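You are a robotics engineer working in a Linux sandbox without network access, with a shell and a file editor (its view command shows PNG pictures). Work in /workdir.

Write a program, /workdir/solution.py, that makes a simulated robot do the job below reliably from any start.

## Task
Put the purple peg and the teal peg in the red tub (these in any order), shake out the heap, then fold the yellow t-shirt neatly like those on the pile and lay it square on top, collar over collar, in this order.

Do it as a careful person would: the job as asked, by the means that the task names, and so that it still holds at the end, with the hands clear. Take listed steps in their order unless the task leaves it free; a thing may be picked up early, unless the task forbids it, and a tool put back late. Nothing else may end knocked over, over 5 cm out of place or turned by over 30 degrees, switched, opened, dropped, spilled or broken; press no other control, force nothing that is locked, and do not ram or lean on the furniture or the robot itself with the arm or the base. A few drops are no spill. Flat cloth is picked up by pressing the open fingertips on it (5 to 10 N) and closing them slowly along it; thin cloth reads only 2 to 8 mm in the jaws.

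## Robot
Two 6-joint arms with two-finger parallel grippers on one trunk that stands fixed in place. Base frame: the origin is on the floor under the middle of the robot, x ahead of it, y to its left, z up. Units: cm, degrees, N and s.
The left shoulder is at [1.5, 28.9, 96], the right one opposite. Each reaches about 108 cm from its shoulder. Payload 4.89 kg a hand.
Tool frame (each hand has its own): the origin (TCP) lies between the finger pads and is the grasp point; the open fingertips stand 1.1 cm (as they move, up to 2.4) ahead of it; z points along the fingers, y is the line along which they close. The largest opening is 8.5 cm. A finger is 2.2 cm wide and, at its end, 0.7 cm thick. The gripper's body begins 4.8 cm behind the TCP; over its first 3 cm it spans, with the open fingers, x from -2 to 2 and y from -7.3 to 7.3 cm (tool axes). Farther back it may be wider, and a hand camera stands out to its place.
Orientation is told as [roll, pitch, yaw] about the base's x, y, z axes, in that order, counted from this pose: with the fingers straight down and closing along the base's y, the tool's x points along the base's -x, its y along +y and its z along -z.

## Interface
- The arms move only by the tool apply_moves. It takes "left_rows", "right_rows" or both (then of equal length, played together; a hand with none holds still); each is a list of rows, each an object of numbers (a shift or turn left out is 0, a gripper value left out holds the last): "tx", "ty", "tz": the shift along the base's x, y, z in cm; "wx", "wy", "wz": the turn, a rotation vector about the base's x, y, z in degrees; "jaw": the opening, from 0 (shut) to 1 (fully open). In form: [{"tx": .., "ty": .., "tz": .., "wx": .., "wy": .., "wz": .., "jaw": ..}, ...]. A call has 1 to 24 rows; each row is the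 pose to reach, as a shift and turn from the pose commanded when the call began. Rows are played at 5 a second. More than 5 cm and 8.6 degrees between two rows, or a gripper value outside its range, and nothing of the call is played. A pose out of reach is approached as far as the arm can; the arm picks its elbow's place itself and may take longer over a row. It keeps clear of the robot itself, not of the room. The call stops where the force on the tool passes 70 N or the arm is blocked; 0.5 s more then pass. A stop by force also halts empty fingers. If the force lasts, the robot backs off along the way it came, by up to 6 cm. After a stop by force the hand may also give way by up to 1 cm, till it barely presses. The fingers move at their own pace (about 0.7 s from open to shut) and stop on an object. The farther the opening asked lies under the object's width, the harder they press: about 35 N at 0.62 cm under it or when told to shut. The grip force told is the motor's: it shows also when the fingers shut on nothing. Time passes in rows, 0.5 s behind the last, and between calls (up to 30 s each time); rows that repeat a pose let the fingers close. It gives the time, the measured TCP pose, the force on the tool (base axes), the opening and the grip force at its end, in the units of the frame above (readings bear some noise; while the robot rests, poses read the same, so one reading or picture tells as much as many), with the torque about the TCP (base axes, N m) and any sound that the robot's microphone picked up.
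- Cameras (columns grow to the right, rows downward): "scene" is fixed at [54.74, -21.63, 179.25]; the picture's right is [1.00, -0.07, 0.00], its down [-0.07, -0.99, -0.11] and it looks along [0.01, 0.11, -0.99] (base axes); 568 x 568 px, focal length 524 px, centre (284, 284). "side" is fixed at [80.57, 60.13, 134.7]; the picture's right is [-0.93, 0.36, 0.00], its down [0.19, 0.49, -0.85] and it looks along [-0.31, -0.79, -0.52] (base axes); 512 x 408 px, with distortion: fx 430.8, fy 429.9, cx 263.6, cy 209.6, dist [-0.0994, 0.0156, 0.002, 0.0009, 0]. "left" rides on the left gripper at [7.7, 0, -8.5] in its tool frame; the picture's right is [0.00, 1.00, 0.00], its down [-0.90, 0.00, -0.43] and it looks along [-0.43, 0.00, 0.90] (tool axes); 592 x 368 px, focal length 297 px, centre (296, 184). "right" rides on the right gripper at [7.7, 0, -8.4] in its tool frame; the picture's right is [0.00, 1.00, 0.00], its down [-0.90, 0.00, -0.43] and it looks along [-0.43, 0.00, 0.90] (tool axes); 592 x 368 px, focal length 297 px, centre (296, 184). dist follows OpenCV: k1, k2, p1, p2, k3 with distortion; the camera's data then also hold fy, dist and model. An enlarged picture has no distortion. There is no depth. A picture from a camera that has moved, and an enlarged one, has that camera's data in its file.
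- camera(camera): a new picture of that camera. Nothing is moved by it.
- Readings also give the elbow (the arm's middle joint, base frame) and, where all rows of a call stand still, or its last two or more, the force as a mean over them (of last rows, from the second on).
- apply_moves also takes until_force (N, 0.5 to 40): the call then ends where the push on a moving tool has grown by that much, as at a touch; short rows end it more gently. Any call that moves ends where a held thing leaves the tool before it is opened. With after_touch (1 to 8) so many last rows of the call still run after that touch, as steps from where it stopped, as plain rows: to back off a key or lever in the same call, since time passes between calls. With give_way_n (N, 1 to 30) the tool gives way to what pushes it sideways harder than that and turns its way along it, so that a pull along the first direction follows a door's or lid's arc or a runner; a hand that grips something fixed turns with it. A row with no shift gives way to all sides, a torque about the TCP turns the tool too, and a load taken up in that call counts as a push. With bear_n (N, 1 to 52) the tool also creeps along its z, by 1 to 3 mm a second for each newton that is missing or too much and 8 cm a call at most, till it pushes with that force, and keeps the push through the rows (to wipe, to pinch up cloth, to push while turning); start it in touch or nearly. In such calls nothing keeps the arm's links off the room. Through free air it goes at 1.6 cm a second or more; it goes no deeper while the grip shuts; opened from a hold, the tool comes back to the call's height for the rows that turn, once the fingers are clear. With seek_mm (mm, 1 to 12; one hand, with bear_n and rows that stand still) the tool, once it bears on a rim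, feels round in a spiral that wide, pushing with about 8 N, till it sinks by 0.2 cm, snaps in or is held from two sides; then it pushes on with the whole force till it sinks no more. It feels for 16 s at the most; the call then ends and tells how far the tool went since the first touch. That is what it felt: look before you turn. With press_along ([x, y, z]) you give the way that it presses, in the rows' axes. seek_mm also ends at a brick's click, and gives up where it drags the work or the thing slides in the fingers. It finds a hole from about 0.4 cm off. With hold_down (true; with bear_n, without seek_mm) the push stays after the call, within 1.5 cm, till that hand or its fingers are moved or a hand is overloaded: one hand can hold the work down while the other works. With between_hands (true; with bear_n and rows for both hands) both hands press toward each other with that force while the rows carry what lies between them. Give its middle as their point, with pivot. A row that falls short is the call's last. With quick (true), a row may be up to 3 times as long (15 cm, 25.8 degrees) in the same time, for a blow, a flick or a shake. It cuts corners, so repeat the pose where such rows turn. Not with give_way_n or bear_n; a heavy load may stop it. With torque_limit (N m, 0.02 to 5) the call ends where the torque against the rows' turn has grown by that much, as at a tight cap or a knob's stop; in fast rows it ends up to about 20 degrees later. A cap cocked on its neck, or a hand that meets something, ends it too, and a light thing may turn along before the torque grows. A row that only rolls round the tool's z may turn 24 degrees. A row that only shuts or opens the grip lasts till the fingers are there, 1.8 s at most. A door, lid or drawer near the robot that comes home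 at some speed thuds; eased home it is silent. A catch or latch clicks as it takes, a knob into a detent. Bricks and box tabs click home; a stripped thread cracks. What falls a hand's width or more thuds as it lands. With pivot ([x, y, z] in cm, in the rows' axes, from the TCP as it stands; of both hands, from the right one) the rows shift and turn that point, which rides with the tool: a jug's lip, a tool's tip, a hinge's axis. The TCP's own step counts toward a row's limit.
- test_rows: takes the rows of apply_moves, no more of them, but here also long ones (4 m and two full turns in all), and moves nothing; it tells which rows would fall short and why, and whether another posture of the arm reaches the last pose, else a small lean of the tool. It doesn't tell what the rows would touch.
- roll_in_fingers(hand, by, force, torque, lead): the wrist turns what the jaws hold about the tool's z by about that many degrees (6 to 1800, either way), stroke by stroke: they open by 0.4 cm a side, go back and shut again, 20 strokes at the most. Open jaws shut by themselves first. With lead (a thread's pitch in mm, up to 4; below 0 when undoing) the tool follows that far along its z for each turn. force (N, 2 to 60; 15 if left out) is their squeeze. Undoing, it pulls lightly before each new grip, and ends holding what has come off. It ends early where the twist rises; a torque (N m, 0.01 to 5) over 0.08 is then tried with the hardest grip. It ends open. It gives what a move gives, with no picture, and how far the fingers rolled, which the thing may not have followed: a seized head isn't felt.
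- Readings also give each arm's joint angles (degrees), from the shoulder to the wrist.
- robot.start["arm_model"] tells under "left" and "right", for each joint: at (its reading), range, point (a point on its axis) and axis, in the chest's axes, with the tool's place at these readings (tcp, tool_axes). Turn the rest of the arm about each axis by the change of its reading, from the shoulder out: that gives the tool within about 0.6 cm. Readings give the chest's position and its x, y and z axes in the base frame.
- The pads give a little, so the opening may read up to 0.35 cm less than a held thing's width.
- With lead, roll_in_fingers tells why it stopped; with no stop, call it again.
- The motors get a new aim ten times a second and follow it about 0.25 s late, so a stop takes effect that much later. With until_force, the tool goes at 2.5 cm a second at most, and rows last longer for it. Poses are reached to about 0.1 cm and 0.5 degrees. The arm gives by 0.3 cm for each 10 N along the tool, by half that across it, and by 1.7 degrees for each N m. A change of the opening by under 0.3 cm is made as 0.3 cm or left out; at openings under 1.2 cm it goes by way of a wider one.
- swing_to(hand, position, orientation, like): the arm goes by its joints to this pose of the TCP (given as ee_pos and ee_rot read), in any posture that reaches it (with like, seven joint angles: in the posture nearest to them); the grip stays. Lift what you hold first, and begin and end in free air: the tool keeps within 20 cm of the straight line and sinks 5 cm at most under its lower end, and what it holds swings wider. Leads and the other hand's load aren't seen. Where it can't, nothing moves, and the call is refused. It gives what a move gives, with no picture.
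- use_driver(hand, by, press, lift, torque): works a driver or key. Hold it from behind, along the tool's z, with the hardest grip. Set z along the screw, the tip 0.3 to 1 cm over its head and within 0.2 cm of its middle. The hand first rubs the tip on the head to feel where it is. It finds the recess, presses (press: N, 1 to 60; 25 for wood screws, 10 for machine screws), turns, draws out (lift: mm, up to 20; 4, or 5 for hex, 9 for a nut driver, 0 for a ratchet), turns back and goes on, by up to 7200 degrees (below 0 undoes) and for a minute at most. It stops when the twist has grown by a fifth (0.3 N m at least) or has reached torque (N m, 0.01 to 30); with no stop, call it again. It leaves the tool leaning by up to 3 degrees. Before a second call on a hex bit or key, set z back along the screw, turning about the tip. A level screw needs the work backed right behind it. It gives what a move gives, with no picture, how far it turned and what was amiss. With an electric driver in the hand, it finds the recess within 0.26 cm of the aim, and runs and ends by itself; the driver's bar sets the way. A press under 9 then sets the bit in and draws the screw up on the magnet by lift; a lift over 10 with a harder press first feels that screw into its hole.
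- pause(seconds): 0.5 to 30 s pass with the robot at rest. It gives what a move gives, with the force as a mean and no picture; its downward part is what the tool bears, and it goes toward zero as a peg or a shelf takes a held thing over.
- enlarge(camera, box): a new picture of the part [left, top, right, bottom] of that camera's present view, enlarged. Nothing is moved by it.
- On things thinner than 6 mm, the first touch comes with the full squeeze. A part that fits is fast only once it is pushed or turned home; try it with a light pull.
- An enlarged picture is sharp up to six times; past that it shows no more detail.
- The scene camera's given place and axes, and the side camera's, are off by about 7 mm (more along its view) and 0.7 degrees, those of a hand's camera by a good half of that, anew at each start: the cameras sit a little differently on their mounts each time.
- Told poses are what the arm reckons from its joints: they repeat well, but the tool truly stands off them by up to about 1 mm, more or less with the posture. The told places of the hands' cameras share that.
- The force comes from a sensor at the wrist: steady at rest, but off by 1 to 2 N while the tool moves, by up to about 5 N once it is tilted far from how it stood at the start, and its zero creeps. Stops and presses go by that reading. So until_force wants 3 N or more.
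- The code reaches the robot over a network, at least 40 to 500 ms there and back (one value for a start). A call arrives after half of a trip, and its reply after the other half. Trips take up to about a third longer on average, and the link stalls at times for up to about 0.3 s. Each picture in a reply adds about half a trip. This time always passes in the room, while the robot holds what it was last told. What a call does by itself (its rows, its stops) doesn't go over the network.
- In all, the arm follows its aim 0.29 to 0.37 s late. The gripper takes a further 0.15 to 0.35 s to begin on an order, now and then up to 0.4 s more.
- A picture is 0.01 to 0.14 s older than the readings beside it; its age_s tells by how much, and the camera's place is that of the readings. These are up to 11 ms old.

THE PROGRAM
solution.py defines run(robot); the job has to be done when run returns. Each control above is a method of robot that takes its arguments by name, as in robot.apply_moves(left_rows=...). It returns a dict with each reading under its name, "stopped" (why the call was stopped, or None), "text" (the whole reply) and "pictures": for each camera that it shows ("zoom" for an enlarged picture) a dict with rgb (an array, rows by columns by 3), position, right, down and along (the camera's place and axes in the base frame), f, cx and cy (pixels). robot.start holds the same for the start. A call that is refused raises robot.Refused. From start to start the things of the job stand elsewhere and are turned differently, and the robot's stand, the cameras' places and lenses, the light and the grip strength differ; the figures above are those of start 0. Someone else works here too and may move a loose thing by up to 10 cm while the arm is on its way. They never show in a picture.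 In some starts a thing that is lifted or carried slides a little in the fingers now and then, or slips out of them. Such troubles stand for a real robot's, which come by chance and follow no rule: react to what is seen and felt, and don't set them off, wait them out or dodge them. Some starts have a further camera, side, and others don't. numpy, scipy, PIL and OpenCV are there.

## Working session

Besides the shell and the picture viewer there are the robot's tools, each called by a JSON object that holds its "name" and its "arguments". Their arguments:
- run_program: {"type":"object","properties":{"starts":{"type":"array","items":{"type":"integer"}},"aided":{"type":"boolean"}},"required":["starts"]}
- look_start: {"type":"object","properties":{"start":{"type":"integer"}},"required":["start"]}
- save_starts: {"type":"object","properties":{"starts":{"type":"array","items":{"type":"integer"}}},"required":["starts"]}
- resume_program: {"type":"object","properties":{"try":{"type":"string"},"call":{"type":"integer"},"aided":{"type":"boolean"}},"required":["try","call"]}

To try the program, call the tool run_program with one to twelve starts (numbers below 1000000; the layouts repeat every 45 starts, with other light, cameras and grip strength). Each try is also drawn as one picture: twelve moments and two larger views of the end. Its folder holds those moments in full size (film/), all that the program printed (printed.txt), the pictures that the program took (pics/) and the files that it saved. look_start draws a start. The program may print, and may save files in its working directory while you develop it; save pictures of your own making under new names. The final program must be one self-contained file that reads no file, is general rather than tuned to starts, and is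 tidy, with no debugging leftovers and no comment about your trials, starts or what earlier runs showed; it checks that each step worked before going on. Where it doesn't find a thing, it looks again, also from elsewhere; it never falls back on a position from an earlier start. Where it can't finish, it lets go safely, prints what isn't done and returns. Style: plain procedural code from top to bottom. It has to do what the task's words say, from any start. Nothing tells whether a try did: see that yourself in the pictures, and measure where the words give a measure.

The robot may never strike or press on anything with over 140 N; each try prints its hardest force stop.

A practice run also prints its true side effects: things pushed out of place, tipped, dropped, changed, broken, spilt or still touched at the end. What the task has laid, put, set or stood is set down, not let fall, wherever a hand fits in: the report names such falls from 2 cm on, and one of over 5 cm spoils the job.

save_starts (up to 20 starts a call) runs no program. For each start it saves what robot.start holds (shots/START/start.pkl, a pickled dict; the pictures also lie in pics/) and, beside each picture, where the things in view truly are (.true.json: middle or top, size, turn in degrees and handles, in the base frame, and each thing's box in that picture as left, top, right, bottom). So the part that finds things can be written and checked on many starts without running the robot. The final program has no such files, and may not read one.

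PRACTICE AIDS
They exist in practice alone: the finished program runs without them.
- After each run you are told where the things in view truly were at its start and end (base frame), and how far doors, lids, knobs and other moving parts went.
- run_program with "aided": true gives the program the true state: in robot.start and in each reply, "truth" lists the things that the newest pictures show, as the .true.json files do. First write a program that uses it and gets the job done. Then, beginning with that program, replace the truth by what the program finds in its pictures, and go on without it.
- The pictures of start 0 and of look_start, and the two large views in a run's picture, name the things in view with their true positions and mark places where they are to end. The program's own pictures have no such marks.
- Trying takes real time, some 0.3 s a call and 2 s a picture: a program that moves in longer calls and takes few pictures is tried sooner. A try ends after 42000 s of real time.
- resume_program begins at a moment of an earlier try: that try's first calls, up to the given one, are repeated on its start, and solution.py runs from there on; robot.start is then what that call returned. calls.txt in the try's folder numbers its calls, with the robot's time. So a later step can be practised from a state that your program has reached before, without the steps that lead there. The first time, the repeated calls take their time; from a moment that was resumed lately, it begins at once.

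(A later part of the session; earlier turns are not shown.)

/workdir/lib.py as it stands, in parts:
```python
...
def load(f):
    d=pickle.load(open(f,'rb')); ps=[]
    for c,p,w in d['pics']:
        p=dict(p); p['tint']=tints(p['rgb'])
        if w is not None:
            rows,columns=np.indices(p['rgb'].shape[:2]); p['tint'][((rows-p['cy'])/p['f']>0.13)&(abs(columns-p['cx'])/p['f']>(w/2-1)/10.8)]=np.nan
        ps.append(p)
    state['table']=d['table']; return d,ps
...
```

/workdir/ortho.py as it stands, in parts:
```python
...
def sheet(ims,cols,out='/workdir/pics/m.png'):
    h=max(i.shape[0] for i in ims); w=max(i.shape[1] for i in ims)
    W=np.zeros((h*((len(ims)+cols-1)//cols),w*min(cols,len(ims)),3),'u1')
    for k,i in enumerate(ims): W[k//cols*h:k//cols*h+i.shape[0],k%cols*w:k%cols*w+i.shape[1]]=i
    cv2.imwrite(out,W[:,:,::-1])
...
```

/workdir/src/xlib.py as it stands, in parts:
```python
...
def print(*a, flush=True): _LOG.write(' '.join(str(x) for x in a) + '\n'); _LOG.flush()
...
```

```bash
cd /workdir; for n in 52 54 59 61 46 45 48 62; do echo == $n; grep -v '^  \.' runs/011_start$n/log.txt | grep -v '^TRUTH\|^swing\|^collar\|^purple\|^teal\|^tub\|^table\|^pile \|^site\|^pegs\|^ends\|^hem\|^print' | cut -c1-260; done
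```

```text
== 52
variant {SLEEVE_SLANT:-0.15 SLEEVE_LIFT:2.5 STACK_BEND:45 BUNDLE_PITCH:0}
frame {origin:[56.6 -6.1] axis:<0.8> width:31.75 length:42.34 middle:[77.8 -5.8] sides:[18.92 19.83] area:1388}
sleeves {left:[87.3 13. ] right:[ 85.9 -25.2]}
frame {origin:[61.  -7.3] axis:<3.9> width:31.53 length:39.59 middle:[80.7 -6. ] sides:[21.17 20.95] area:1310}
side left {right:[62.3  8.5] left:[90.5 15.5]} [60.4  1.7] <93.9>
side left {} [60.4  1.7] <93.9>
first edge 8.846 91.15 18
side right {left:[ 64.4 -22.4] right:[ 91.  -25.9]} [ 79.5 -15.2] <-88.8>
side right {} [ 79.5 -15.2] <-88.8>
strip {origin:[60.6 -7.3] axis:<2.4> width:18.86 length:39.83 middle:[80.5 -6.5] sides:[9.645 9.682] area:726.6}
bundle {origin:[80.  -7.1] axis:<5.6> width:18.78 length:20.53 middle:[90.2 -6.1] sides:[9.827 9.769] area:381.2}
stack goals [17.4 17.4 12.5 7.7 2.9] {right:[ 99.9 -36.7 101.5 -44.9  31.8  31.9   0. ]} {right:[ 89.6 -47.   79.9 -44.9  31.8  31.9   0. ]}
laid {origin:[ 85.8 -48. ] axis:<39.7> width:15.72 length:23.6 middle:[ 94.9 -40.4] sides:[8.39 8.541] area:334.9} off [1.1 0.9]
== 54
variant {SLEEVE_SLANT:-0.15 SLEEVE_LIFT:2.5 STACK_BEND:35 BUNDLE_PITCH:15}
MISHAP the peg is not in the fingers
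frame {origin:[57.5 -5.7] axis:<1.4> width:30.95 length:43.63 middle:[79.3 -5.2] sides:[23.62 22.4] area:1439}
sleeves {left:[91.7 18.6] right:[ 91.  -27.1]}
frame {origin:[60.5 -6.6] axis:<-0.4> width:31.38 length:39.79 middle:[80.4 -6.8] sides:[24.84 24.65] area:1346}
side left {right:[63.1  8.6] left:[89.7 17.8]} [60.5  2.6] <89.6>
MISSED the fingers came down on something
side left {right:[63.1  8.6] left:[89.4 17.8]} [60.5  2.6] <89.6>
side left {} [60.5  2.6] <89.6>
first edge 9.188 86.45 18.45
side right {left:[ 63.1 -21.8] right:[ 91.9 -31.2]} [ 78.3 -16. ] <-93.6>
side right {} [ 78.3 -16. ] <-93.6>
strip {origin:[60.1 -6.4] axis:<-1.2> width:18.81 length:40.24 middle:[80.2 -6.8] sides:[9.688 9.648] area:741.9}
bundle {origin:[78.  -6.6] axis:<-0.6> width:20.11 length:22.09 middle:[89.  -6.8] sides:[10.58 10.43] area:433.2}
stack goals [18.6 18.6 13.1 7.8 2.5] {right:[105.6 -38.  103.3 -55.9  36.6   9.    0. ]} {right:[ 93.1 -48.1  80.2 -55.9  36.6   9.    0. ]}
laid {origin:[ 90.3 -48.6] axis:<36.4> width:18.7 length:24.78 middle:[100.3 -41.2] sides:[9.743 10.41] area:428.9} off [1.9 0.6]
== 59
variant {SLEEVE_SLANT:0.3 SLEEVE_LIFT:2.5 STACK_BEND:55 BUNDLE_PITCH:15}
frame {origin:[57.7 -6. ] axis:<0.3> width:31.56 length:41.75 middle:[78.6 -5.9] sides:[18.85 20.89] area:1365}
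sleeves {left:[93.3 12.9] right:[ 88.9 -26.6]}
frame {origin:[58.1 -7.3] axis:<5.4> width:31.83 length:38.74 middle:[77.4 -5.5] sides:[20.88 22.83] area:1294}
side left {right:[59.3  8.6] left:[87.4 16.1]} [57.2  1.8] <95.4>
side left {} [57.2  1.8] <95.4>
first edge 8.683 94.09 18.34
side right {left:[ 62.  -22.4] right:[ 90.  -26.8]} [ 76.9 -15.3] <-85.9>
side right {} [ 76.9 -15.3] <-85.9>
strip {origin:[57.4 -7.7] axis:<4.7> width:18.29 length:40.17 middle:[77.4 -6.1] sides:[9.384 9.436] area:729.1}
bundle {origin:[76.4 -6.5] axis:<5.7> width:18.49 length:21 middle:[86.9 -5.5] sides:[9.469 9.356] area:384.1}
stack goals [18 18 12.9 8 2] {right:[109.4 -42.  101.9 -73.5  56.    6.2   0. ]} {right:[ 94.9 -48.6  79.9 -73.5  56.    6.2   0. ]}
laid {origin:[ 93.1 -49.1] axis:<22.3> width:17.64 length:23.13 middle:[103.8 -44.7] sides:[9.471 10.57] area:343.8} off [ 1.2 -0.4]
== 61
variant {SLEEVE_SLANT:0.3 SLEEVE_LIFT:2.5 STACK_BEND:45 BUNDLE_PITCH:30}
frame {origin:[ 61.9 -13.5] axis:<1.3> width:31.88 length:40.49 middle:[ 82.1 -13. ] sides:[17.93 23.02] area:1353}
sleeves {left:[96.8  5. ] right:[ 93.8 -35.6]}
frame {origin:[ 62.2 -14.1] axis:<8.9> width:31.22 length:37.99 middle:[ 81.  -11.1] sides:[19.16 22.07] area:1220}
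side left {right:[62.1  2.3] left:[90.4  9.2]} [60.7 -4.8] <98.9>
side left {} [60.7 -4.8] <98.9>
first edge 8.127 99.73 18.73
side right {left:[ 67.  -29.1] right:[ 94.6 -31. ]} [ 81.9 -21.7] <-80.3>
side right {} [ 81.9 -21.7] <-80.3>
strip {origin:[ 60.7 -17.6] axis:<13.4> width:19.74 length:40.76 middle:[ 80.5 -12.9] sides:[10.16 10.75] area:777.8}
bundle {origin:[ 78.  -12.8] axis:<7.7> width:20.13 length:21.96 middle:[ 88.9 -11.3] sides:[10.64 10.82] area:425.8}
stack goals [18.8 18.8 13.3 8.1 2.8] {right:[104.1 -46.3 103.1 -49.5  50.7  12.6   0. ]} {right:[ 94.5 -59.   80.1 -49.5  50.7  12.6   0. ]}
laid {origin:[ 93.4 -59.1] axis:<47.2> width:19.6 length:22.29 middle:[101.  -50.9] sides:[11.1 12.37] area:411.2} off [ 2.4 -0.9]
== 46
variant {SLEEVE_SLANT:0.3 SLEEVE_LIFT:2.5 STACK_BEND:35 BUNDLE_PITCH:30}
  TIGHT release<shake_by_ends overlap 0 strain [0.3 0] [ 55.7 -21.5  76.3  -5.2 -35.  -50.    5. ] [ 92.3 -21.5  76.3  -5.2   0.    0.    5. ]
frame {origin:[62.4 -1.1] axis:<-0.5> width:30.45 length:41.8 middle:[83.3 -1.3] sides:[19.68 22.6] area:1340}
sleeves {left:[96.7 18.2] right:[ 94.4 -23.8]}
frame {origin:[63.5 -2. ] axis:<2.6> width:30.91 length:39.11 middle:[83.  -1.1] sides:[21.58 24.12] area:1293}
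side left {right:[65.3 12.5] left:[94.9 20.9]} [63.1  7.3] <92.6>
side left {} [63.1  7.3] <92.6>
first edge 10.02 91.23 18.66
side right {left:[ 66.5 -16.3] right:[ 94.2 -24.5]} [82.  -9.8] <-88.8>
side right {} [82.  -9.8] <-88.8>
strip {origin:[63.  -2.1] axis:<6.1> width:18.3 length:40.17 middle:[82.9  0. ] sides:[9.523 10.67] area:726.9}
bundle {origin:[81.1 -0.2] axis:<0.9> width:18.84 length:21.08 middle:[91.7 -0. ] sides:[9.664 9.877] area:386}
stack goals [18.3 18.3 13.1 8.2 -8.8] {right:[106.1 -40.3 102.3 -54.2  44.8   0.2   0. ]} {right:[ 87.1 -59.6  80.2 -57.2  51.9   5.6   0. ]}
laid {origin:[ 86.9 -58.7] axis:<41.1> width:17.36 length:19.67 middle:[ 94.3 -52.2] sides:[14.56 9.426] area:324.4} off [-9.2 -0.6]
== 45
variant {SLEEVE_SLANT:-0.15 SLEEVE_LIFT:5 STACK_BEND:35 BUNDLE_PITCH:30}
frame {origin:[60.6 -5.4] axis:<0.6> width:31.89 length:41.35 middle:[81.3 -5.2] sides:[18.84 19.19] area:1362}
sleeves {left:[89.4 13.5] right:[ 90.3 -23.8]}
frame {origin:[64.8 -5. ] axis:<-0.2> width:31.67 length:39.26 middle:[84.4 -5. ] sides:[20.06 19.95] area:1292}
side left {right:[67.2 10.9] left:[96.5 14.7]} [64.8  4.3] <89.8>
  TIGHT pinch<pinch_edge overlap 0 strain [0 1.151] [96.8 14.1 74.2 -0.2 12.  -0.   4.2] [67.8 10.5 74.7 19.8 37.6 13.6  4.2]
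TROUBLE stopped in row 14 (right hand): the force on the tool passed its limit at 70 N (the readings are from after the stop); the commanded pose is now the measured one
== 48
variant {SLEEVE_SLANT:-0.15 SLEEVE_LIFT:2.5 STACK_BEND:55 BUNDLE_PITCH:30}
frame {origin:[64.7 -9. ] axis:<0.0> width:31.61 length:42 middle:[85.7 -9. ] sides:[21.52 20.48] area:1375}
sleeves {left:[94.4 12.4] right:[ 94.  -29.3]}
frame {origin:[ 69.4 -10.6] axis:<-1.0> width:31.53 length:38.32 middle:[ 88.5 -11. ] sides:[24.37 21.88] area:1286}
side left {right:[72.1  4.9] left:[98.  12.9]} [69.5 -1.4] <89.0>
  TIGHT fold_over<fold_side overlap 0 strain [1.749 0] [ 97.8 -13.6  75.8  -1.   35.2 -28.    0. ] [ 71.4  -4.6  75.6 -21.    0.2  27.    0. ]
TROUBLE a hand fell short of its goal
== 62
variant {SLEEVE_SLANT:-0.15 SLEEVE_LIFT:5 STACK_BEND:55 BUNDLE_PITCH:0}
TROUBLE the red tub was not found
```

```bash
cd /workdir; for n in 52 54 59 61 46 45 48; do echo == $n; grep -A5 '^ends' runs/011_start$n/log.txt | cut -c1-200; done; for n in 49 55 51 56; do cat runs/011_start$n/printed.txt; ls -la --time-style=full-iso runs/011_start$n | head -20 | tail -6; done; for n in 0 1 3 4 7 8 9 10 14 16 17 19; do echo == $n; grep -A4 '^ends' runs/008_start$n/log.txt | cut -c1-80; done
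```

```text
== 52
ends {left:[64.9 -3.3] right:[82.7 -5.6]}
  . travel<close_fingers n13  clk 89.3 real 527 | [65.2 -3.2 76.4 -9.3  7.9 -1.3] F[-0.7 -0.3  0.2] w5.51 | [82.7 -5.7 76.2 -9.   0.1  0.2] F[-0.5 -0.3  0. ] w5.51  
  . close_fingers<pinch n3  clk 90.6 real 655 | [65.2 -3.3 74.  -9.3  8.  -1.5] F[-0.9  1.2  4.1] w5.56 | [82.8 -5.7 73.9 -9.   0.1  0.3] F[-0.8 -0.3  3. ] w5.51  
  . close_fingers<pinch n6  clk 98.8 real 1838 | [65.1 -3.3 74.5 -9.3  8.  -1.5] F[-0.8 -0.5  3.6] w0.73 | [82.8 -5.6 74.3 -9.   0.1 -0. ] F[0.2 0.6 1.8] w0.44  
  . hang_and_shake<shake_by_ends n13  clk 102.4 real 2212 | [ 53.5   3.1 105.   -1.9   0.3  -0.1] F[ 0.4 -0.2 -0.4] w0.68 | [ 88.5   2.9 105.   -1.5  29.9  24.9] F[ 0.4 -1.1 -1.1] w0.44  
  . draw_taut<hang_and_shake n9 {until_force:3} clk 104.4 real 2381 | [ 51.2   3.2 105.   -1.9   0.3  -0. ] F[ 2.2  0.5 -0.8] w0.68 | [ 90.9   2.9 104.9  -1.5  29.7  24.9] F[-1.6 -0.9 -1.1] w0.44 stop
== 54
ends {left:[65.5 -3.7] right:[83. -7.]}
  . travel<close_fingers n13  clk 102.5 real 551 | [ 65.5  -3.7  76.2 -15.2   3.8  -1.2] F[ 0.8  0.3 -0.3] w5.51 | [ 82.8  -7.   76.2 -15.   -3.8   0.9] F[ 0.3 -0.9  0.3] w5.51  
  . close_fingers<pinch n3  clk 104.1 real 718 | [ 65.6  -3.7  73.9 -15.2   3.8  -1.3] F[ 0.9 -0.5  2.3] w5.54 | [ 82.9  -7.   74.1 -15.   -3.7   1. ] F[-0.5 -0.5  4.2] w5.54  
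  . close_fingers<pinch n6  clk 113.1 real 1975 | [ 65.6  -3.8  74.3 -15.2   4.   -1.3] F[ 0.3 -0.5  2.3] w0.59 | [ 82.9  -7.   74.5 -14.9  -3.7   0.9] F[-0.4 -0.3  3.9] w0.79  
  . hang_and_shake<shake_by_ends n13  clk 116.7 real 2332 | [ 54.5   3.  104.9  -4.6  -0.   -0.1] F[ 1.5 -0.2 -0.8] w0.59 | [ 89.5   3.  105.   -4.6  35.1  19.5] F[ 0.9 -0.6 -0.3] w0.76  
  . draw_taut<hang_and_shake n9 {until_force:3} clk 118.7 real 2464 | [ 52.3   3.  105.   -4.6   0.1  -0.1] F[ 3.  -0.8 -0.4] w0.59 | [ 91.6   3.  105.   -4.6  35.   19.7] F[-0.8 -0.6 -0.5] w0.76 stop
== 59
ends {left:[69.2  0. ] right:[87.1 -2.1]}
  . travel<close_fingers n13  clk 95 real 513 | [ 69.4  -0.   76.3 -12.    7.7  -1.9] F[ 0.  -0.2 -0.3] w5.53 | [ 87.1  -2.   76.  -12.   -0.2   0.2] F[ 0.2 -0.4  0.9] w5.53  
  . close_fingers<pinch n3  clk 96.4 real 637 | [ 69.4   0.   74.1 -12.    7.8  -2. ] F[0.3 0.1 3.7] w5.56 | [ 87.   -2.   73.9 -12.   -0.1   0.2] F[-0.2  0.3  5.3] w5.56  
  . close_fingers<pinch n6  clk 104.5 real 1789 | [ 69.4   0.1  74.5 -12.    8.1  -2. ] F[ 0.  -0.1  2.4] w0.81 | [ 87.1  -2.   74.3 -12.   -0.1   0.1] F[ 1.1 -0.4  4.1] w0.48  
  . hang_and_shake<shake_by_ends n12  clk 107.7 real 2127 | [ 54.5   4.1 105.   -5.7  -0.1  -0.3] F[ 0.2  0.4 -0.4] w0.81 | [ 89.4   4.  104.9  -5.5  34.6  25.1] F[0.1 0.5 1.4] w0.48  
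  . draw_taut<hang_and_shake n9 {until_force:3} clk 109.9 real 2298 | [ 52.    4.1 105.   -5.6  -0.1  -0.3] F[ 2.7  0.6 -0.7] w0.81 | [ 91.9   4.  104.9  -5.3  34.8  25.2] F[-2.8  0.8  1.4] w0.48 stop
== 61
ends {left:[68.5 -7.1] right:[86.4 -9.9]}
  . travel<close_fingers n13  clk 80 real 489 | [ 68.8  -7.1  76.2 -12.4   7.8  -1.9] F[-0.1 -0.4  0.2] w5.52 | [ 86.4  -9.9  75.9 -12.    0.1  -0. ] F[ 0.1 -0.7  0.4] w5.52  
  . close_fingers<pinch n3  clk 81.2 real 639 | [ 68.8  -7.2  74.  -12.4   7.8  -2. ] F[-1.4 -0.4  4.7] w5.56 | [ 86.4  -9.9  73.8 -12.    0.2   0.2] F[-1.1 -0.5  4.4] w5.56  
  . close_fingers<pinch n6  clk 89.5 real 1814 | [ 68.8  -7.2  74.5 -12.3   7.9  -2. ] F[-1.3 -0.4  3.3] w0.76 | [ 86.5  -9.9  74.2 -12.2   0.    0.2] F[0.8 0.2 3.5] w0.48  
  . hang_and_shake<shake_by_ends n13  clk 92.9 real 2187 | [ 56.5   3.  104.8  -3.4   0.1  -0.2] F[ 0.2  0.  -0.6] w0.76 | [ 91.5   3.1 104.8  -3.   40.1  20.1] F[ 0.5 -0.9  0.4] w0.48  
  . draw_taut<hang_and_shake n9 {until_force:3} clk 95 real 2376 | [ 54.1   3.1 105.   -3.4   0.2  -0.2] F[ 2.4  0.1 -0.2] w0.76 | [ 94.    3.  104.9  -3.   39.9  20.1] F[-1.9 -1.3  0.6] w0.48 stopped
== 46
ends {left:[69.9 -0.2] right:[87.2 -3.2]}
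  . travel<close_fingers n13  clk 85.1 real 605 | [ 70.1  -0.3  76.3 -15.1   7.9  -1.8] F[-0.8 -0.1  0.5] w5.52 | [ 87.2  -3.3  76.  -15.1   0.2  -0.4] F[-0.3 -0.5  0.3] w5.52  
  . close_fingers<pinch n3  clk 87.2 real 835 | [ 70.1  -0.3  73.9 -15.1   7.9  -1.8] F[0.  0.8 1.5] w5.56 | [ 87.2  -3.2  74.  -15.1   0.3  -0.3] F[-1.1  0.1  6. ] w5.56  
  . close_fingers<pinch n6  clk 94.8 real 1921 | [ 70.   -0.3  74.4 -15.1   8.   -1.6] F[0.3 0.1 2.6] w0.48 | [ 87.3  -3.2  74.4 -14.9   0.1  -0. ] F[-1.2 -0.6  5. ] w0.84  
  . hang_and_shake<shake_by_ends n13  clk 98.2 real 2285 | [ 56.4   4.  104.9  -5.5  -0.2   0.4] F[ 0.6 -0.5  0.5] w0.48 | [ 91.4   3.9 105.   -5.5  40.2  24.9] F[-1.5 -1.1  0.4] w0.80  
  . draw_taut<hang_and_shake n9 {until_force:3} clk 100 real 2428 | [ 54.6   4.  105.   -5.5  -0.1   0.4] F[ 2.6  0.1 -0.2] w0.48 | [ 93.3   4.  104.9  -5.5  40.   24.9] F[-3.2 -1.   0.2] w0.80 stoppe
== 45
ends {left:[72.2 -3.3] right:[90.  -6.2]}
  . travel<close_fingers n13  clk 96.2 real 525 | [ 72.5  -3.5  76.3 -15.3  11.8  -2.8] F[-1.  -0.5  0.5] w5.51 | [ 90.2  -6.2  76.1 -14.9   4.   -1.4] F[-0.2  0.4  0.2] w5.51  
  . close_fingers<pinch n3  clk 97.7 real 662 | [ 72.5  -3.5  74.2 -15.3  11.8  -2.9] F[-0.4  0.1  3.8] w5.58 | [ 90.2  -6.2  73.8 -14.9   4.1  -1.3] F[-0.6 -0.3  2.7] w5.58  
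  . close_fingers<pinch n6  clk 102.3 real 1287 | [ 72.4  -3.5  74.6 -15.2  11.9  -3.2] F[-0.9 -0.5  3.6] w0.75 | [ 90.1  -6.2  74.2 -14.9   4.1  -1.4] F[-0.1  0.6  2.2] w0.44  
  . hang_and_shake<shake_by_ends n12  clk 105.8 real 1747 | [ 55.5   4.  105.   -6.3   0.1  -0.1] F[ 0.8 -0.2  0.3] w0.75 | [ 90.5   4.  104.9  -5.8  40.1  19.7] F[-1.2  1.2  0.7] w0.44  
  . draw_taut<hang_and_shake n9 {until_force:3} clk 108.1 real 2065 | [ 53.1   4.  105.   -6.2   0.2  -0.1] F[ 2.7 -0.3 -0.3] w0.75 | [ 93.    4.  104.9  -5.7  39.9  19.7] F[-3.   0.9  1.2] w0.44 stop
== 48
ends {left:[76.2 -7.1] right:[ 94.3 -10. ]}
  . travel<close_fingers n13  clk 89 real 545 | [ 76.6  -7.1  76.5 -14.9  15.9  -4.3] F[0.  0.  1.3] w5.52 | [ 94.5 -10.1  76.4 -15.1   7.7  -2. ] F[0.1 0.4 0.7] w5.52  
  . close_fingers<pinch n3  clk 90.4 real 676 | [ 76.7  -7.1  74.3 -14.9  15.9  -4.4] F[-0.5  0.8  5.1] w5.56 | [ 94.5 -10.1  74.  -15.1   7.7  -2. ] F[-0.5  0.   1.1] w5.52  
  . close_fingers<pinch n6  clk 96 real 1395 | [ 76.6  -7.1  74.7 -14.8  15.8  -4.4] F[-0.2  0.2  3.9] w0.71 | [ 94.5 -10.   74.5 -15.    7.7  -2.4] F[ 0.1 -0.2  0.5] w0.53  
  . hang_and_shake<shake_by_ends n14  clk 99.8 real 1818 | [ 60.3   3.2 105.   -9.7   0.5  -0.1] F[ 0.7  0.2 -0.2] w0.71 | [ 95.2   0.7 105.1  -9.8  44.9  24.9] F[ 0.9 -0.3  1.4] w0.53  
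  . draw_taut<hang_and_shake n10 {until_force:3} clk 102.1 real 2036 | [ 57.7   3.4 105.1  -9.7   0.6  -0. ] F[ 2.7  0.1 -0.3] w0.71 | [ 97.9   0.4 105.1  -9.8  44.8  24.9] F[-1.6 -0.2  0.4] w0.53 sto
-rw-r--r--  1 agent agent 1346010 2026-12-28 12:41:03.992214637 +0000 08_heap.pkl
-rw-r--r--  1 agent agent   34619 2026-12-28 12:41:04.038904093 +0000 09_site.png
-rw-r--r--  1 agent agent    8251 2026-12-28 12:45:07.310846353 +0000 log.txt
drwxr-xr-x  2 agent agent    4096 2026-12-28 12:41:03.956424268 +0000 pics
-rw-r--r--  1 agent agent       0 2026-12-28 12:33:33.599540942 +0000 printed.txt
-rw-r--r--  1 agent agent   59326 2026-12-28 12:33:32.911081013 +0000 solution.py
-rw-r--r--  1 agent agent 1346047 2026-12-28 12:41:23.041301071 +0000 09_heap.pkl
-rw-r--r--  1 agent agent   33053 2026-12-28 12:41:23.085193088 +0000 10_site.png
-rw-r--r--  1 agent agent    8369 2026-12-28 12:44:53.354078635 +0000 log.txt
drwxr-xr-x  2 agent agent    4096 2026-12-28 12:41:23.002458123 +0000 pics
-rw-r--r--  1 agent agent       0 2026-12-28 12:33:29.600198030 +0000 printed.txt
-rw-r--r--  1 agent agent   59326 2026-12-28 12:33:29.025381154 +0000 solution.py
-rw-r--r--  1 agent agent 1346010 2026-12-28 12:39:01.450824750 +0000 08_heap.pkl
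-rw-r--r--  1 agent agent   35219 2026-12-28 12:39:01.491266858 +0000 09_site.png
-rw-r--r--  1 agent agent    7989 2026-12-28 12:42:32.430388345 +0000 log.txt
drwxr-xr-x  2 agent agent    4096 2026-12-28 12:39:01.413876382 +0000 pics
-rw-r--r--  1 agent agent       0 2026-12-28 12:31:25.960193511 +0000 printed.txt
-rw-r--r--  1 agent agent   59326 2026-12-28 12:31:25.440008161 +0000 solution.py
-rw-r--r--  1 agent agent 1346047 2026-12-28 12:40:25.197268719 +0000 09_heap.pkl
-rw-r--r--  1 agent agent   54284 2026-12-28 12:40:25.242056546 +0000 10_site.png
-rw-r--r--  1 agent agent    8349 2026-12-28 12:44:38.906251036 +0000 log.txt
drwxr-xr-x  2 agent agent    4096 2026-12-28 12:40:25.152322221 +0000 pics
-rw-r--r--  1 agent agent       0 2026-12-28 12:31:28.127994260 +0000 printed.txt
-rw-r--r--  1 agent agent   59326 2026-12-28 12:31:27.572602544 +0000 solution.py
== 0
ends {left:[72.6 -3.4] right:[90.3 -6.3]}
  . travel<pinch n13  clk 64.7 real 297 | [ 73.   -3.6  76.3 -15.1  11.8  -3.2] 
  . pinch<shake_by_ends n3  clk 66 real 335 | [ 73.   -3.6  74.1 -15.1  11.9  -3
  . pinch<shake_by_ends n1  clk 67.6 real 407 | [ 72.9  -3.5  74.6 -15.1  11.9  
TRUTH pinchH {centre:[80.9 -4.3 77] top_z:84.4 own_corners:[[75.5 -9.9 74.1] [80
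== 1
ends {left:[69.1  0.3] right:[86.4 -2.6]}
  . travel<pinch n13  clk 81.3 real 393 | [ 69.2   0.3  76.2 -15.1   3.9  -0.6] 
  . pinch<shake_by_ends n3  clk 82.7 real 451 | [ 69.2   0.3  73.9 -15.1   3.8  
  . pinch<shake_by_ends n1  clk 84.5 real 588 | [ 69.2   0.3  74.3 -15.1   3.9  
TRUTH pinchH {centre:[78.2 -2 76.9] top_z:84.6 own_corners:[[83.7 3.4 74.1] [79 
== 3
ends {left:[75.7 -7. ] right:[93.4 -9.7]}
  . travel<pinch n13  clk 80.9 real 334 | [ 76.3  -7.2  76.6 -15.2  19.5  -5.1] 
  . pinch<shake_by_ends n3  clk 82.4 real 395 | [ 76.3  -7.2  74.3 -15.2  19.5  
  . pinch<shake_by_ends n1  clk 84.4 real 555 | [ 76.1  -7.1  74.7 -15.1  19.5  
TRUTH pinchH {centre:[84.6 -7.9 77] top_z:84.3 own_corners:[[79.1 -13.5 74.1] [8
== 4
ends {left:[ 65.7 -11.1] right:[ 82.4 -14.3]}
  . travel<pinch n13  clk 76.8 real 349 | [ 66.  -11.1  76.3 -15.1   7.7  -1.8] 
  . pinch<shake_by_ends n3  clk 78.2 real 402 | [ 66.  -11.1  74.  -15.1   7.7  
  . pinch<shake_by_ends n1  clk 79.9 real 506 | [ 65.9 -11.1  74.5 -15.1   7.7  
TRUTH pinchH {centre:[74.9 -12.7 76.7] top_z:83.5 own_corners:[[80 -6.9 74.2] [7
== 7
ends {left:[64.9 -3.3] right:[82.9 -6.2]}
  . travel<pinch n13  clk 76.9 real 343 | [ 65.   -3.3  76.1 -15.2   3.8  -0.9] 
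  . pinch<shake_by_ends n3  clk 78.2 real 388 | [ 65.1  -3.4  74.  -15.2   3.9  
  . pinch<shake_by_ends n1  clk 80.1 real 489 | [ 65.   -3.4  74.5 -15.1   4.   
TRUTH pinchH {centre:[73.8 -4.4 77] top_z:84.8 own_corners:[[68.5 -9.9 74.1] [73
== 8
ends {left:[69.5 -7.8] right:[ 86.5 -10.7]}
  . travel<pinch n13  clk 118.3 real 619 | [ 69.7  -7.9  76.3 -15.1   7.8  -2. ]
  . pinch<shake_by_ends n3  clk 119.8 real 694 | [ 69.7  -7.9  74.  -15.1   7.9 
  . pinch<shake_by_ends n1  clk 122.1 real 870 | [ 69.6  -7.8  74.5 -15.    7.8 
TRUTH pinchH {centre:[78.2 -9.3 76.9] top_z:84.6 own_corners:[[83.6 -3.6 74.1] [
== 9
ends {left:[66.3 -4.2] right:[83.1 -6.1]}
  . travel<pinch n13  clk 112.9 real 690 | [ 66.5  -4.2  76.3 -15.2   8.   -1.9]
  . pinch<shake_by_ends n3  clk 114.5 real 782 | [ 66.5  -4.3  74.  -15.2   8.  
  . pinch<shake_by_ends n1  clk 116.3 real 927 | [ 66.4  -4.2  74.5 -15.2   8.1 
TRUTH pinchH {centre:[75.3 -5.6 76.5] top_z:83.5 own_corners:[[80.1 0 74.1] [75.
== 10
ends {left:[77.   6.9] right:[93.9  3.4]}
  . travel<pinch n13  clk 73.1 real 305 | [ 77.5   6.6  76.6 -28.3  21.1 -11.6] 
  . pinch<shake_by_ends n3  clk 75.2 real 406 | [ 77.5   6.6  74.3 -28.2  21.2 -
  . pinch<shake_by_ends n1  clk 78.3 real 632 | [ 77.3   6.7  74.6 -28.2  21.2 -
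TRUTH pinchH {centre:[85.1 4.8 76.8] top_z:83.8 own_corners:[[90.7 10.5 74.1] [8
== 14
ends {left:[68.9 -0.4] right:[86.6 -2.5]}
  . travel<pinch n13  clk 97.8 real 440 | [ 69.1  -0.4  76.3 -15.    7.9  -2.3] 
  . pinch<shake_by_ends n3  clk 99.3 real 535 | [ 69.2  -0.4  74.1 -14.9   7.9  
  . pinch<shake_by_ends n1  clk 103 real 821 | [ 69.1  -0.4  74.5 -14.8   8.   -
TRUTH pinchH {centre:[77.4 -0.8 76.9] top_z:84.6 own_corners:[[72 -6.3 74.1] [76
== 16
ends {left:[68.6 -6.3] right:[86.6 -9.2]}
  . travel<pinch n13  clk 70.3 real 327 | [ 68.8  -6.4  76.3 -15.4   8.2  -2. ] 
  . pinch<shake_by_ends n3  clk 72.4 real 403 | [ 68.9  -6.4  74.1 -15.4   8.2  
  . pinch<shake_by_ends n1  clk 73.9 real 474 | [ 68.8  -6.4  74.5 -15.    8.   
TRUTH pinchH {centre:[77.4 -7.7 77] top_z:84.8 own_corners:[[72 -13.4 74.1] [76.
== 17
ends {left:[65.8 -3.9] right:[82.9 -7.2]}
  . travel<pinch n13  clk 71.8 real 328 | [ 66.1  -3.9  76.2 -15.2   7.7  -2.2] 
  . pinch<shake_by_ends n3  clk 73.2 real 380 | [ 66.1  -4.   74.  -15.2   7.8  
  . pinch<shake_by_ends n1  clk 75.3 real 489 | [ 66.   -3.9  74.4 -15.2   8.   
TRUTH pinchH {centre:[74.6 -5.7 76.9] top_z:84.3 own_corners:[[80.1 -0.1 74.1] [
== 19
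ends {left:[65.8 -3.5] right:[82.9 -6.6]}
  . travel<pinch n13  clk 76.6 real 348 | [ 66.   -3.6  76.3 -15.3   7.7  -2.1] 
  . pinch<shake_by_ends n3  clk 77.8 real 402 | [ 66.   -3.6  74.  -15.3   7.7  
  . pinch<shake_by_ends n1  clk 79.7 real 552 | [ 66.   -3.6  74.5 -15.3   7.7  
TRUTH pinchH {centre:[74.8 -5.5 77] top_z:84.7 own_corners:[[80.1 0 74.1] [75.5 
```

```bash
cd /workdir; python3 view.py 4 6 32 lay2 011 52,54,59,61,46,45,48; cp pics/m.png pics/a.png; python3 view.py 5 9 18 bundle,laid 011 52,54,59,61,46; cp pics/m.png pics/b.png
```

```text
(no output)
```

View /workdir/pics/a.png

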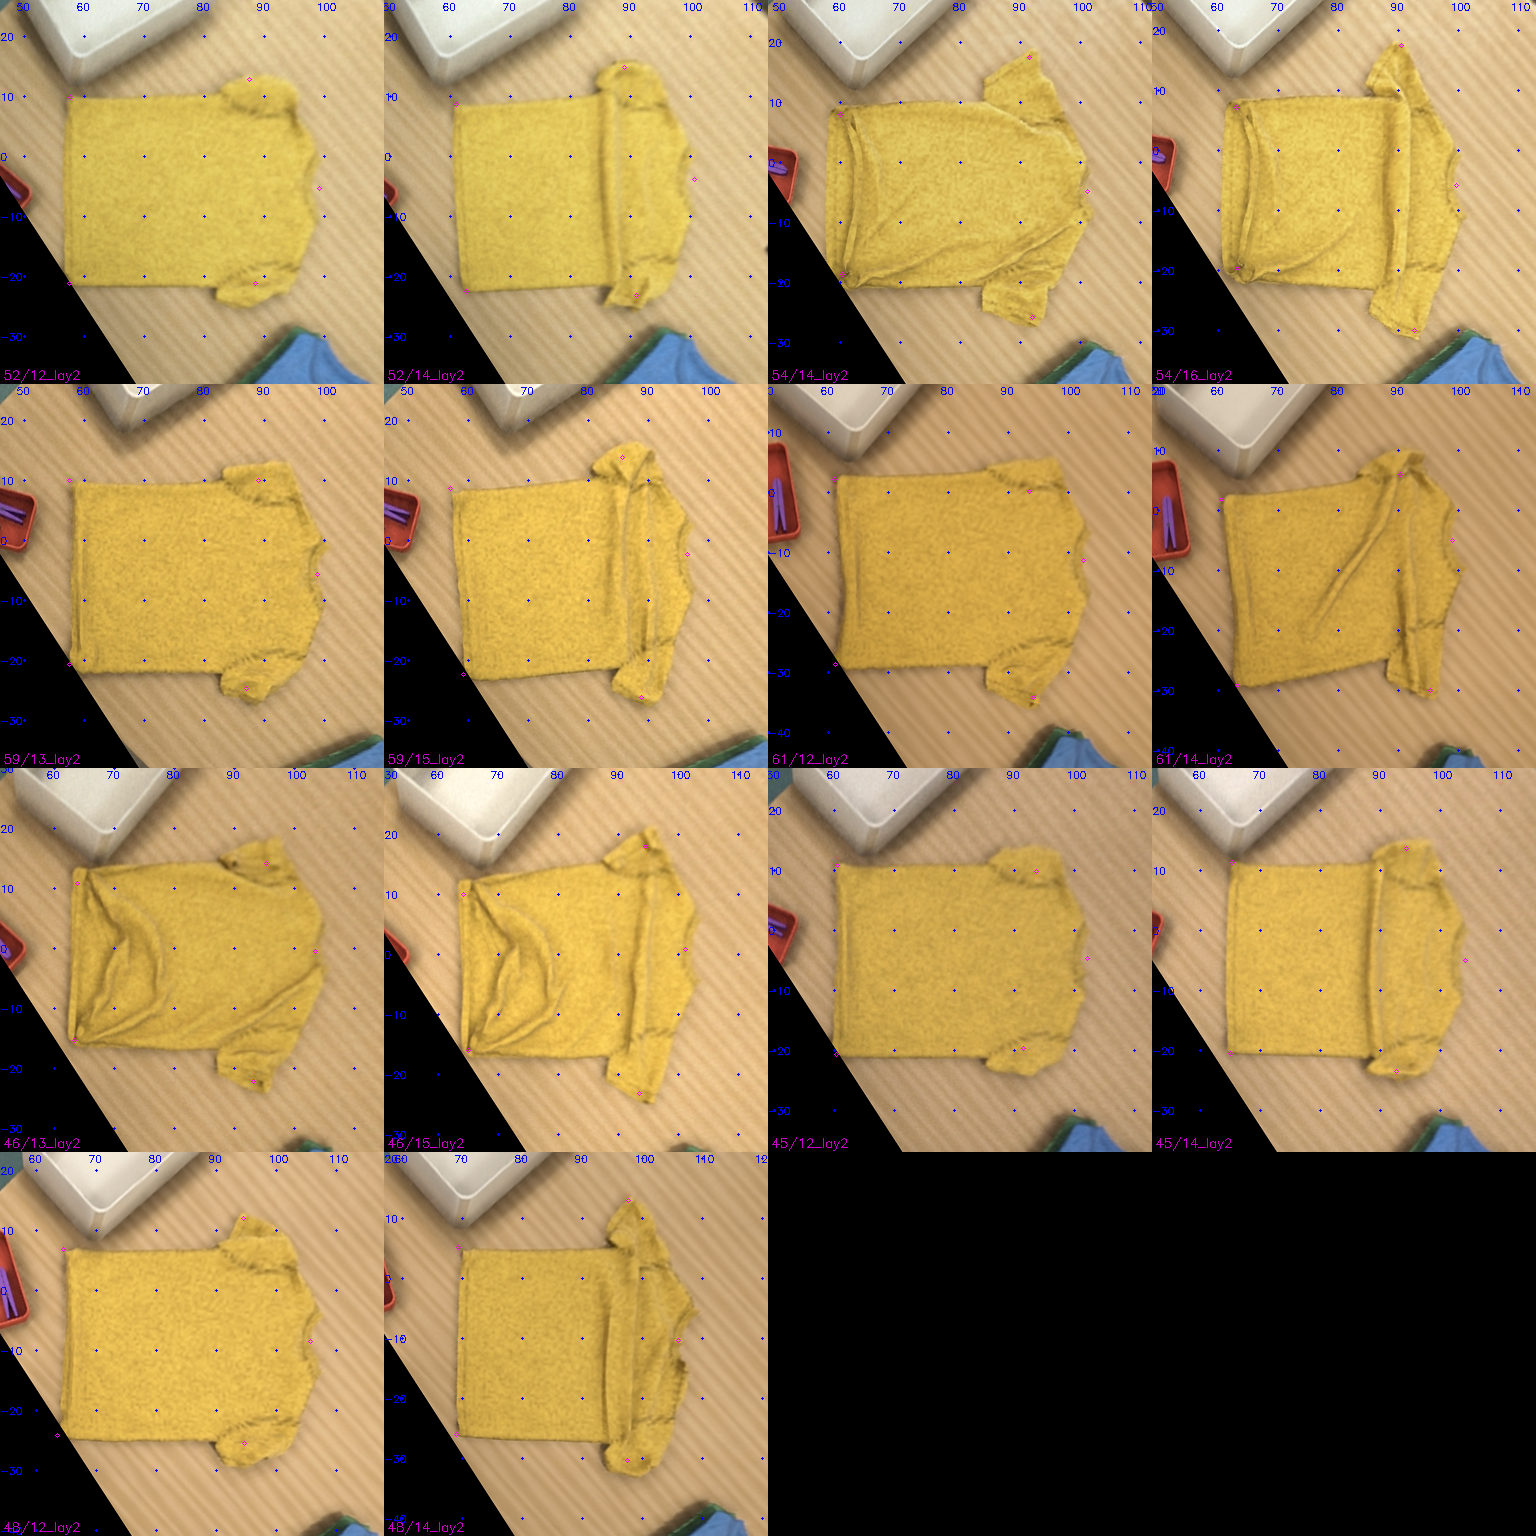

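View /workdir/pics/b.png

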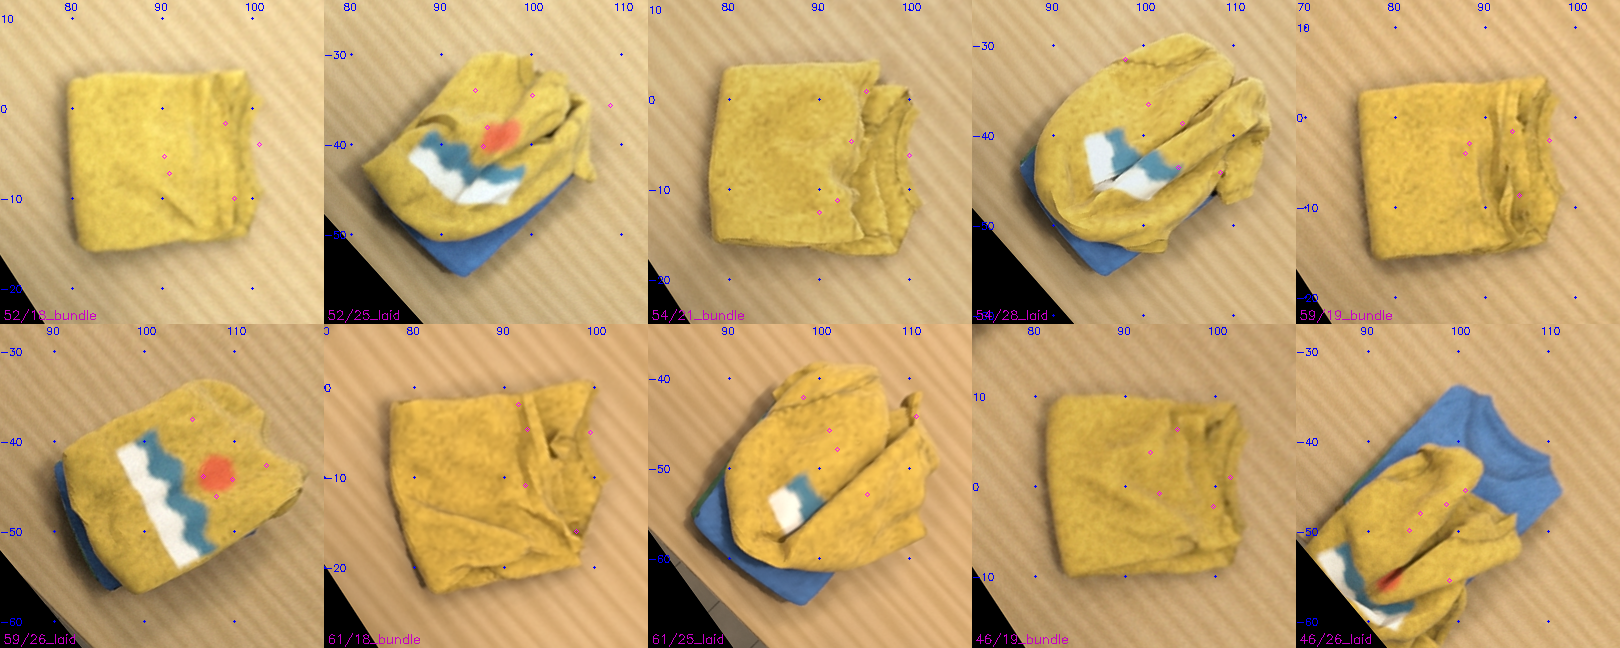

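```bash
cd /workdir; python3 view.py 4 0.7 raw liftedH,overH,downH 011 52,54,59,61; cp pics/m.png pics/a.png; python3 - <<'E'
import pickle,glob,cv2,numpy as np
from ortho import sheet
ims=[]
for n in (52,54,59,61,46):
    for tag in ('liftedF','overF','downF'):
        f=sorted(glob.glob(f'runs/011_start{n}/*_{tag}.pkl'))[-1]; d=pickle.load(open(f,'rb'))
        print(n,tag,[c for c,p,w in d['pics']], d['hands']['right'].round(1), {k:v for k,v in d['truth'].get('yellow t-shirt',{}).items() if k in('own_corners','neck')})
E
```

```text
52 liftedF ['side', 'scene'] [ 85.9  -6.5 101.6  95.6  10.    1.    0. ] {'own_corners': [[88.7, -11.5, 88.4], [91.8, -0.6, 84.8], [78.6, -1.8, 77.3], [88.0, -8.3, 94.3]], 'neck': [86.0, -8.2, 81.5]}
52 overF ['side', 'scene'] [ 99.9 -36.7 101.5 -44.9  31.8  31.9   0. ] {'own_corners': [[97.9, -33.1, 87.2], [94.8, -38.6, 83.7], [108.1, -36.6, 76.7], [98.7, -35.9, 93.6]], 'neck': [100.4, -34.0, 81.5]}
52 downF ['side', 'scene'] [ 89.6 -47.   79.9 -44.9  31.8  31.9   0. ] {'own_corners': [[93.9, -34.4, 80.9], [95.1, -38.2, 78.6], [108.8, -35.7, 74.4], [94.6, -40.5, 80.3]], 'neck': [100.4, -34.7, 78.6]}
54 liftedF ['side', 'scene'] [ 84.   -6.4 103.4  90.7   9.9  15.    0. ] {'own_corners': [[89.5, -10.8, 88.2], [88.4, -1.2, 87.8], [82.3, 2.8, 81.0], [84.1, -17.0, 82.0]], 'neck': [91.9, -6.4, 81.8]}
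54 overF ['side', 'scene'] [105.6 -38.  103.3 -55.9  36.6   9.    0. ] {'own_corners': [[101.5, -36.8, 86.5], [102.5, -43.3, 87.1], [108.7, -44.4, 78.3], [99.3, -31.9, 80.1]], 'neck': [102.4, -40.5, 80.6]}
54 downF ['side', 'scene'] [ 93.1 -48.1  80.2 -55.9  36.6   9.    0. ] {'own_corners': [[100.6, -36.6, 79.0], [103.9, -43.6, 78.6], [108.6, -44.2, 78.2], [98.1, -31.6, 78.5]], 'neck': [104.4, -38.7, 78.3]}
59 liftedF ['side', 'scene'] [ 82.3  -5.7 102.   97.    8.2  16.    0. ] {'own_corners': [[85.7, -12.4, 87.5], [86.4, -3.3, 87.7], [85.9, -2.9, 87.7], [85.9, -4.8, 90.2]], 'neck': [82.1, -3.9, 81.0]}
59 overF ['side', 'scene'] [109.4 -42.  101.9 -73.5  56.    6.2   0. ] {'own_corners': [[105.8, -38.3, 85.3], [109.5, -43.2, 86.1], [109.7, -43.5, 86.0], [110.6, -42.2, 88.3]], 'neck': [114.8, -40.6, 81.8]}
59 downF ['side', 'scene'] [ 94.9 -48.6  79.9 -73.5  56.    6.2   0. ] {'own_corners': [[105.4, -37.7, 79.2], [107.9, -46.2, 79.0], [109.8, -44.3, 78.3], [106.6, -44.0, 79.2]], 'neck': [113.4, -42.9, 80.0]}
61 liftedF ['side', 'scene'] [ 83.9 -11.4 103.2 100.4   4.9  31.1   0. ] {'own_corners': [[88.1, -11.8, 86.6], [82.8, -3.0, 84.5], [78.6, -9.0, 77.3], [84.9, -19.8, 80.4]], 'neck': [88.3, -5.5, 82.4]}
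61 overF ['side', 'scene'] [104.1 -46.3 103.1 -49.5  50.7  12.6   0. ] {'own_corners': [[102.3, -45.4, 85.4], [105.5, -52.3, 83.6], [109.8, -41.6, 77.6], [98.4, -42.7, 80.1]], 'neck': [102.0, -49.8, 81.5]}
61 downF ['side', 'scene'] [ 94.5 -59.   80.1 -49.5  50.7  12.6   0. ] {'own_corners': [[100.9, -46.0, 81.3], [105.4, -52.9, 78.3], [111.2, -44.3, 75.9], [98.2, -42.2, 78.7]], 'neck': [102.1, -47.9, 78.3]}
46 liftedF ['side', 'scene'] [ 87.1   0.4 102.4  93.6   8.6  30.3   0. ] {'own_corners': [[92.7, -5.1, 87.4], [90.6, 4.6, 89.5], [89.2, -0.1, 89.7], [91.2, 3.4, 89.8]], 'neck': [89.7, 1.7, 82.0]}
46 overF ['side', 'scene'] [106.1 -40.3 102.3 -54.2  44.8   0.2   0. ] {'own_corners': [[102.1, -42.5, 85.4], [106.2, -44.1, 87.9], [105.3, -39.1, 86.7], [104.8, -43.6, 85.1]], 'neck': [107.2, -40.8, 81.2]}
46 downF ['side', 'scene'] [ 87.1 -59.6  80.2 -57.2  51.9   5.6   0. ] {'own_corners': [[94.6, -49.8, 78.6], [99.2, -55.4, 78.9], [95.9, -48.2, 80.3], [98.7, -47.1, 78.7]], 'neck': [100.7, -45.4, 78.8]}
```

View /workdir/pics/a.png

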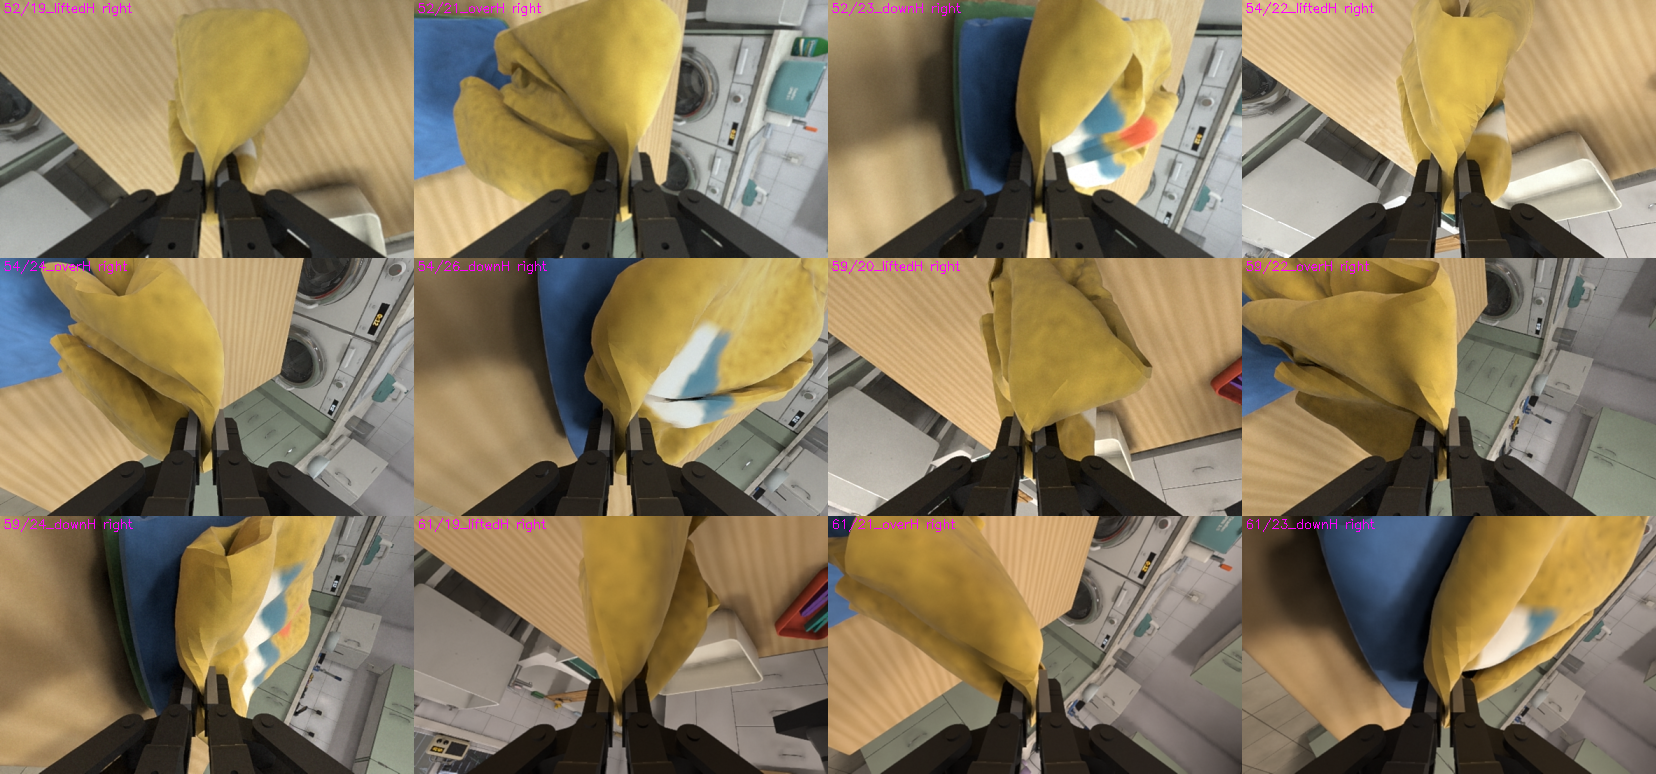

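```bash
cd /workdir; python3 - <<'E'
import pickle,glob,cv2,numpy as np
from ortho import sheet
ims=[]
for run,n in (('011',52),('011',54),('011',59),('011',61),('008',7),('008',8)):
    for tag in ('liftedF','overF','downF'):
        fs=sorted(glob.glob(f'runs/{run}_start{n}/*_{tag}.pkl'))
        if not fs: print('none',n,tag); continue
        d=pickle.load(open(fs[-1],'rb'))
        for c,p,w in d['pics']:
            if c!='side': continue
            q=d['hands']['right'][:3]-[0,0,10 if tag!='downF' else 0]-p['position']; u=p['cx']+p['f']*(q@p['right'])/(q@p['along']); v=p['cy']+p['f']*(q@p['down'])/(q@p['along'])
            h=int(p['f']*19/(q@p['along']))
            im=cv2.getRectSubPix(p['rgb'],(2*h,2*h),(float(u),float(v))); im=cv2.resize(im,(280,280),interpolation=cv2.INTER_CUBIC); cv2.putText(im,f'{n} {tag}',(3,12),0,.42,(255,0,255)); ims.append(im)
sheet(ims,6)
E
ls runs/008_start7 | tr '\n' ' '; cp pics/m.png pics/a.png;  python3 view.py 6 8 17 bundle,laid 008 0,1,3,4,7,8,9,10,14,16,17,19; cp pics/m.png pics/b.png
```

```text
01_survey.pkl 02_peg.pkl 03_tub.pkl 04_peg.pkl 05_tub.pkl 06_pegs.pkl 07_pile.pkl 08_heap.pkl 09_site.png 10_pinchH.pkl 11_hangF.pkl 12_lay1.pkl 13_site.png 14_pinchH.pkl 15_hangF.pkl 16_lay2.pkl 17_pinchH.pkl 18_foldH.pkl 19_side1.pkl 20_pinchH.pkl 21_foldH.pkl 22_strip.pkl 23_pinchH.pkl 24_foldH.pkl 25_bundle.pkl 26_scoopH.pkl 27_liftedH.pkl 28_liftedF.pkl 29_overH.pkl 30_overF.pkl 31_downH.pkl 32_downF.pkl 33_laid.pkl calls.txt film film.png log.txt pics printed.txt solution.py 
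```

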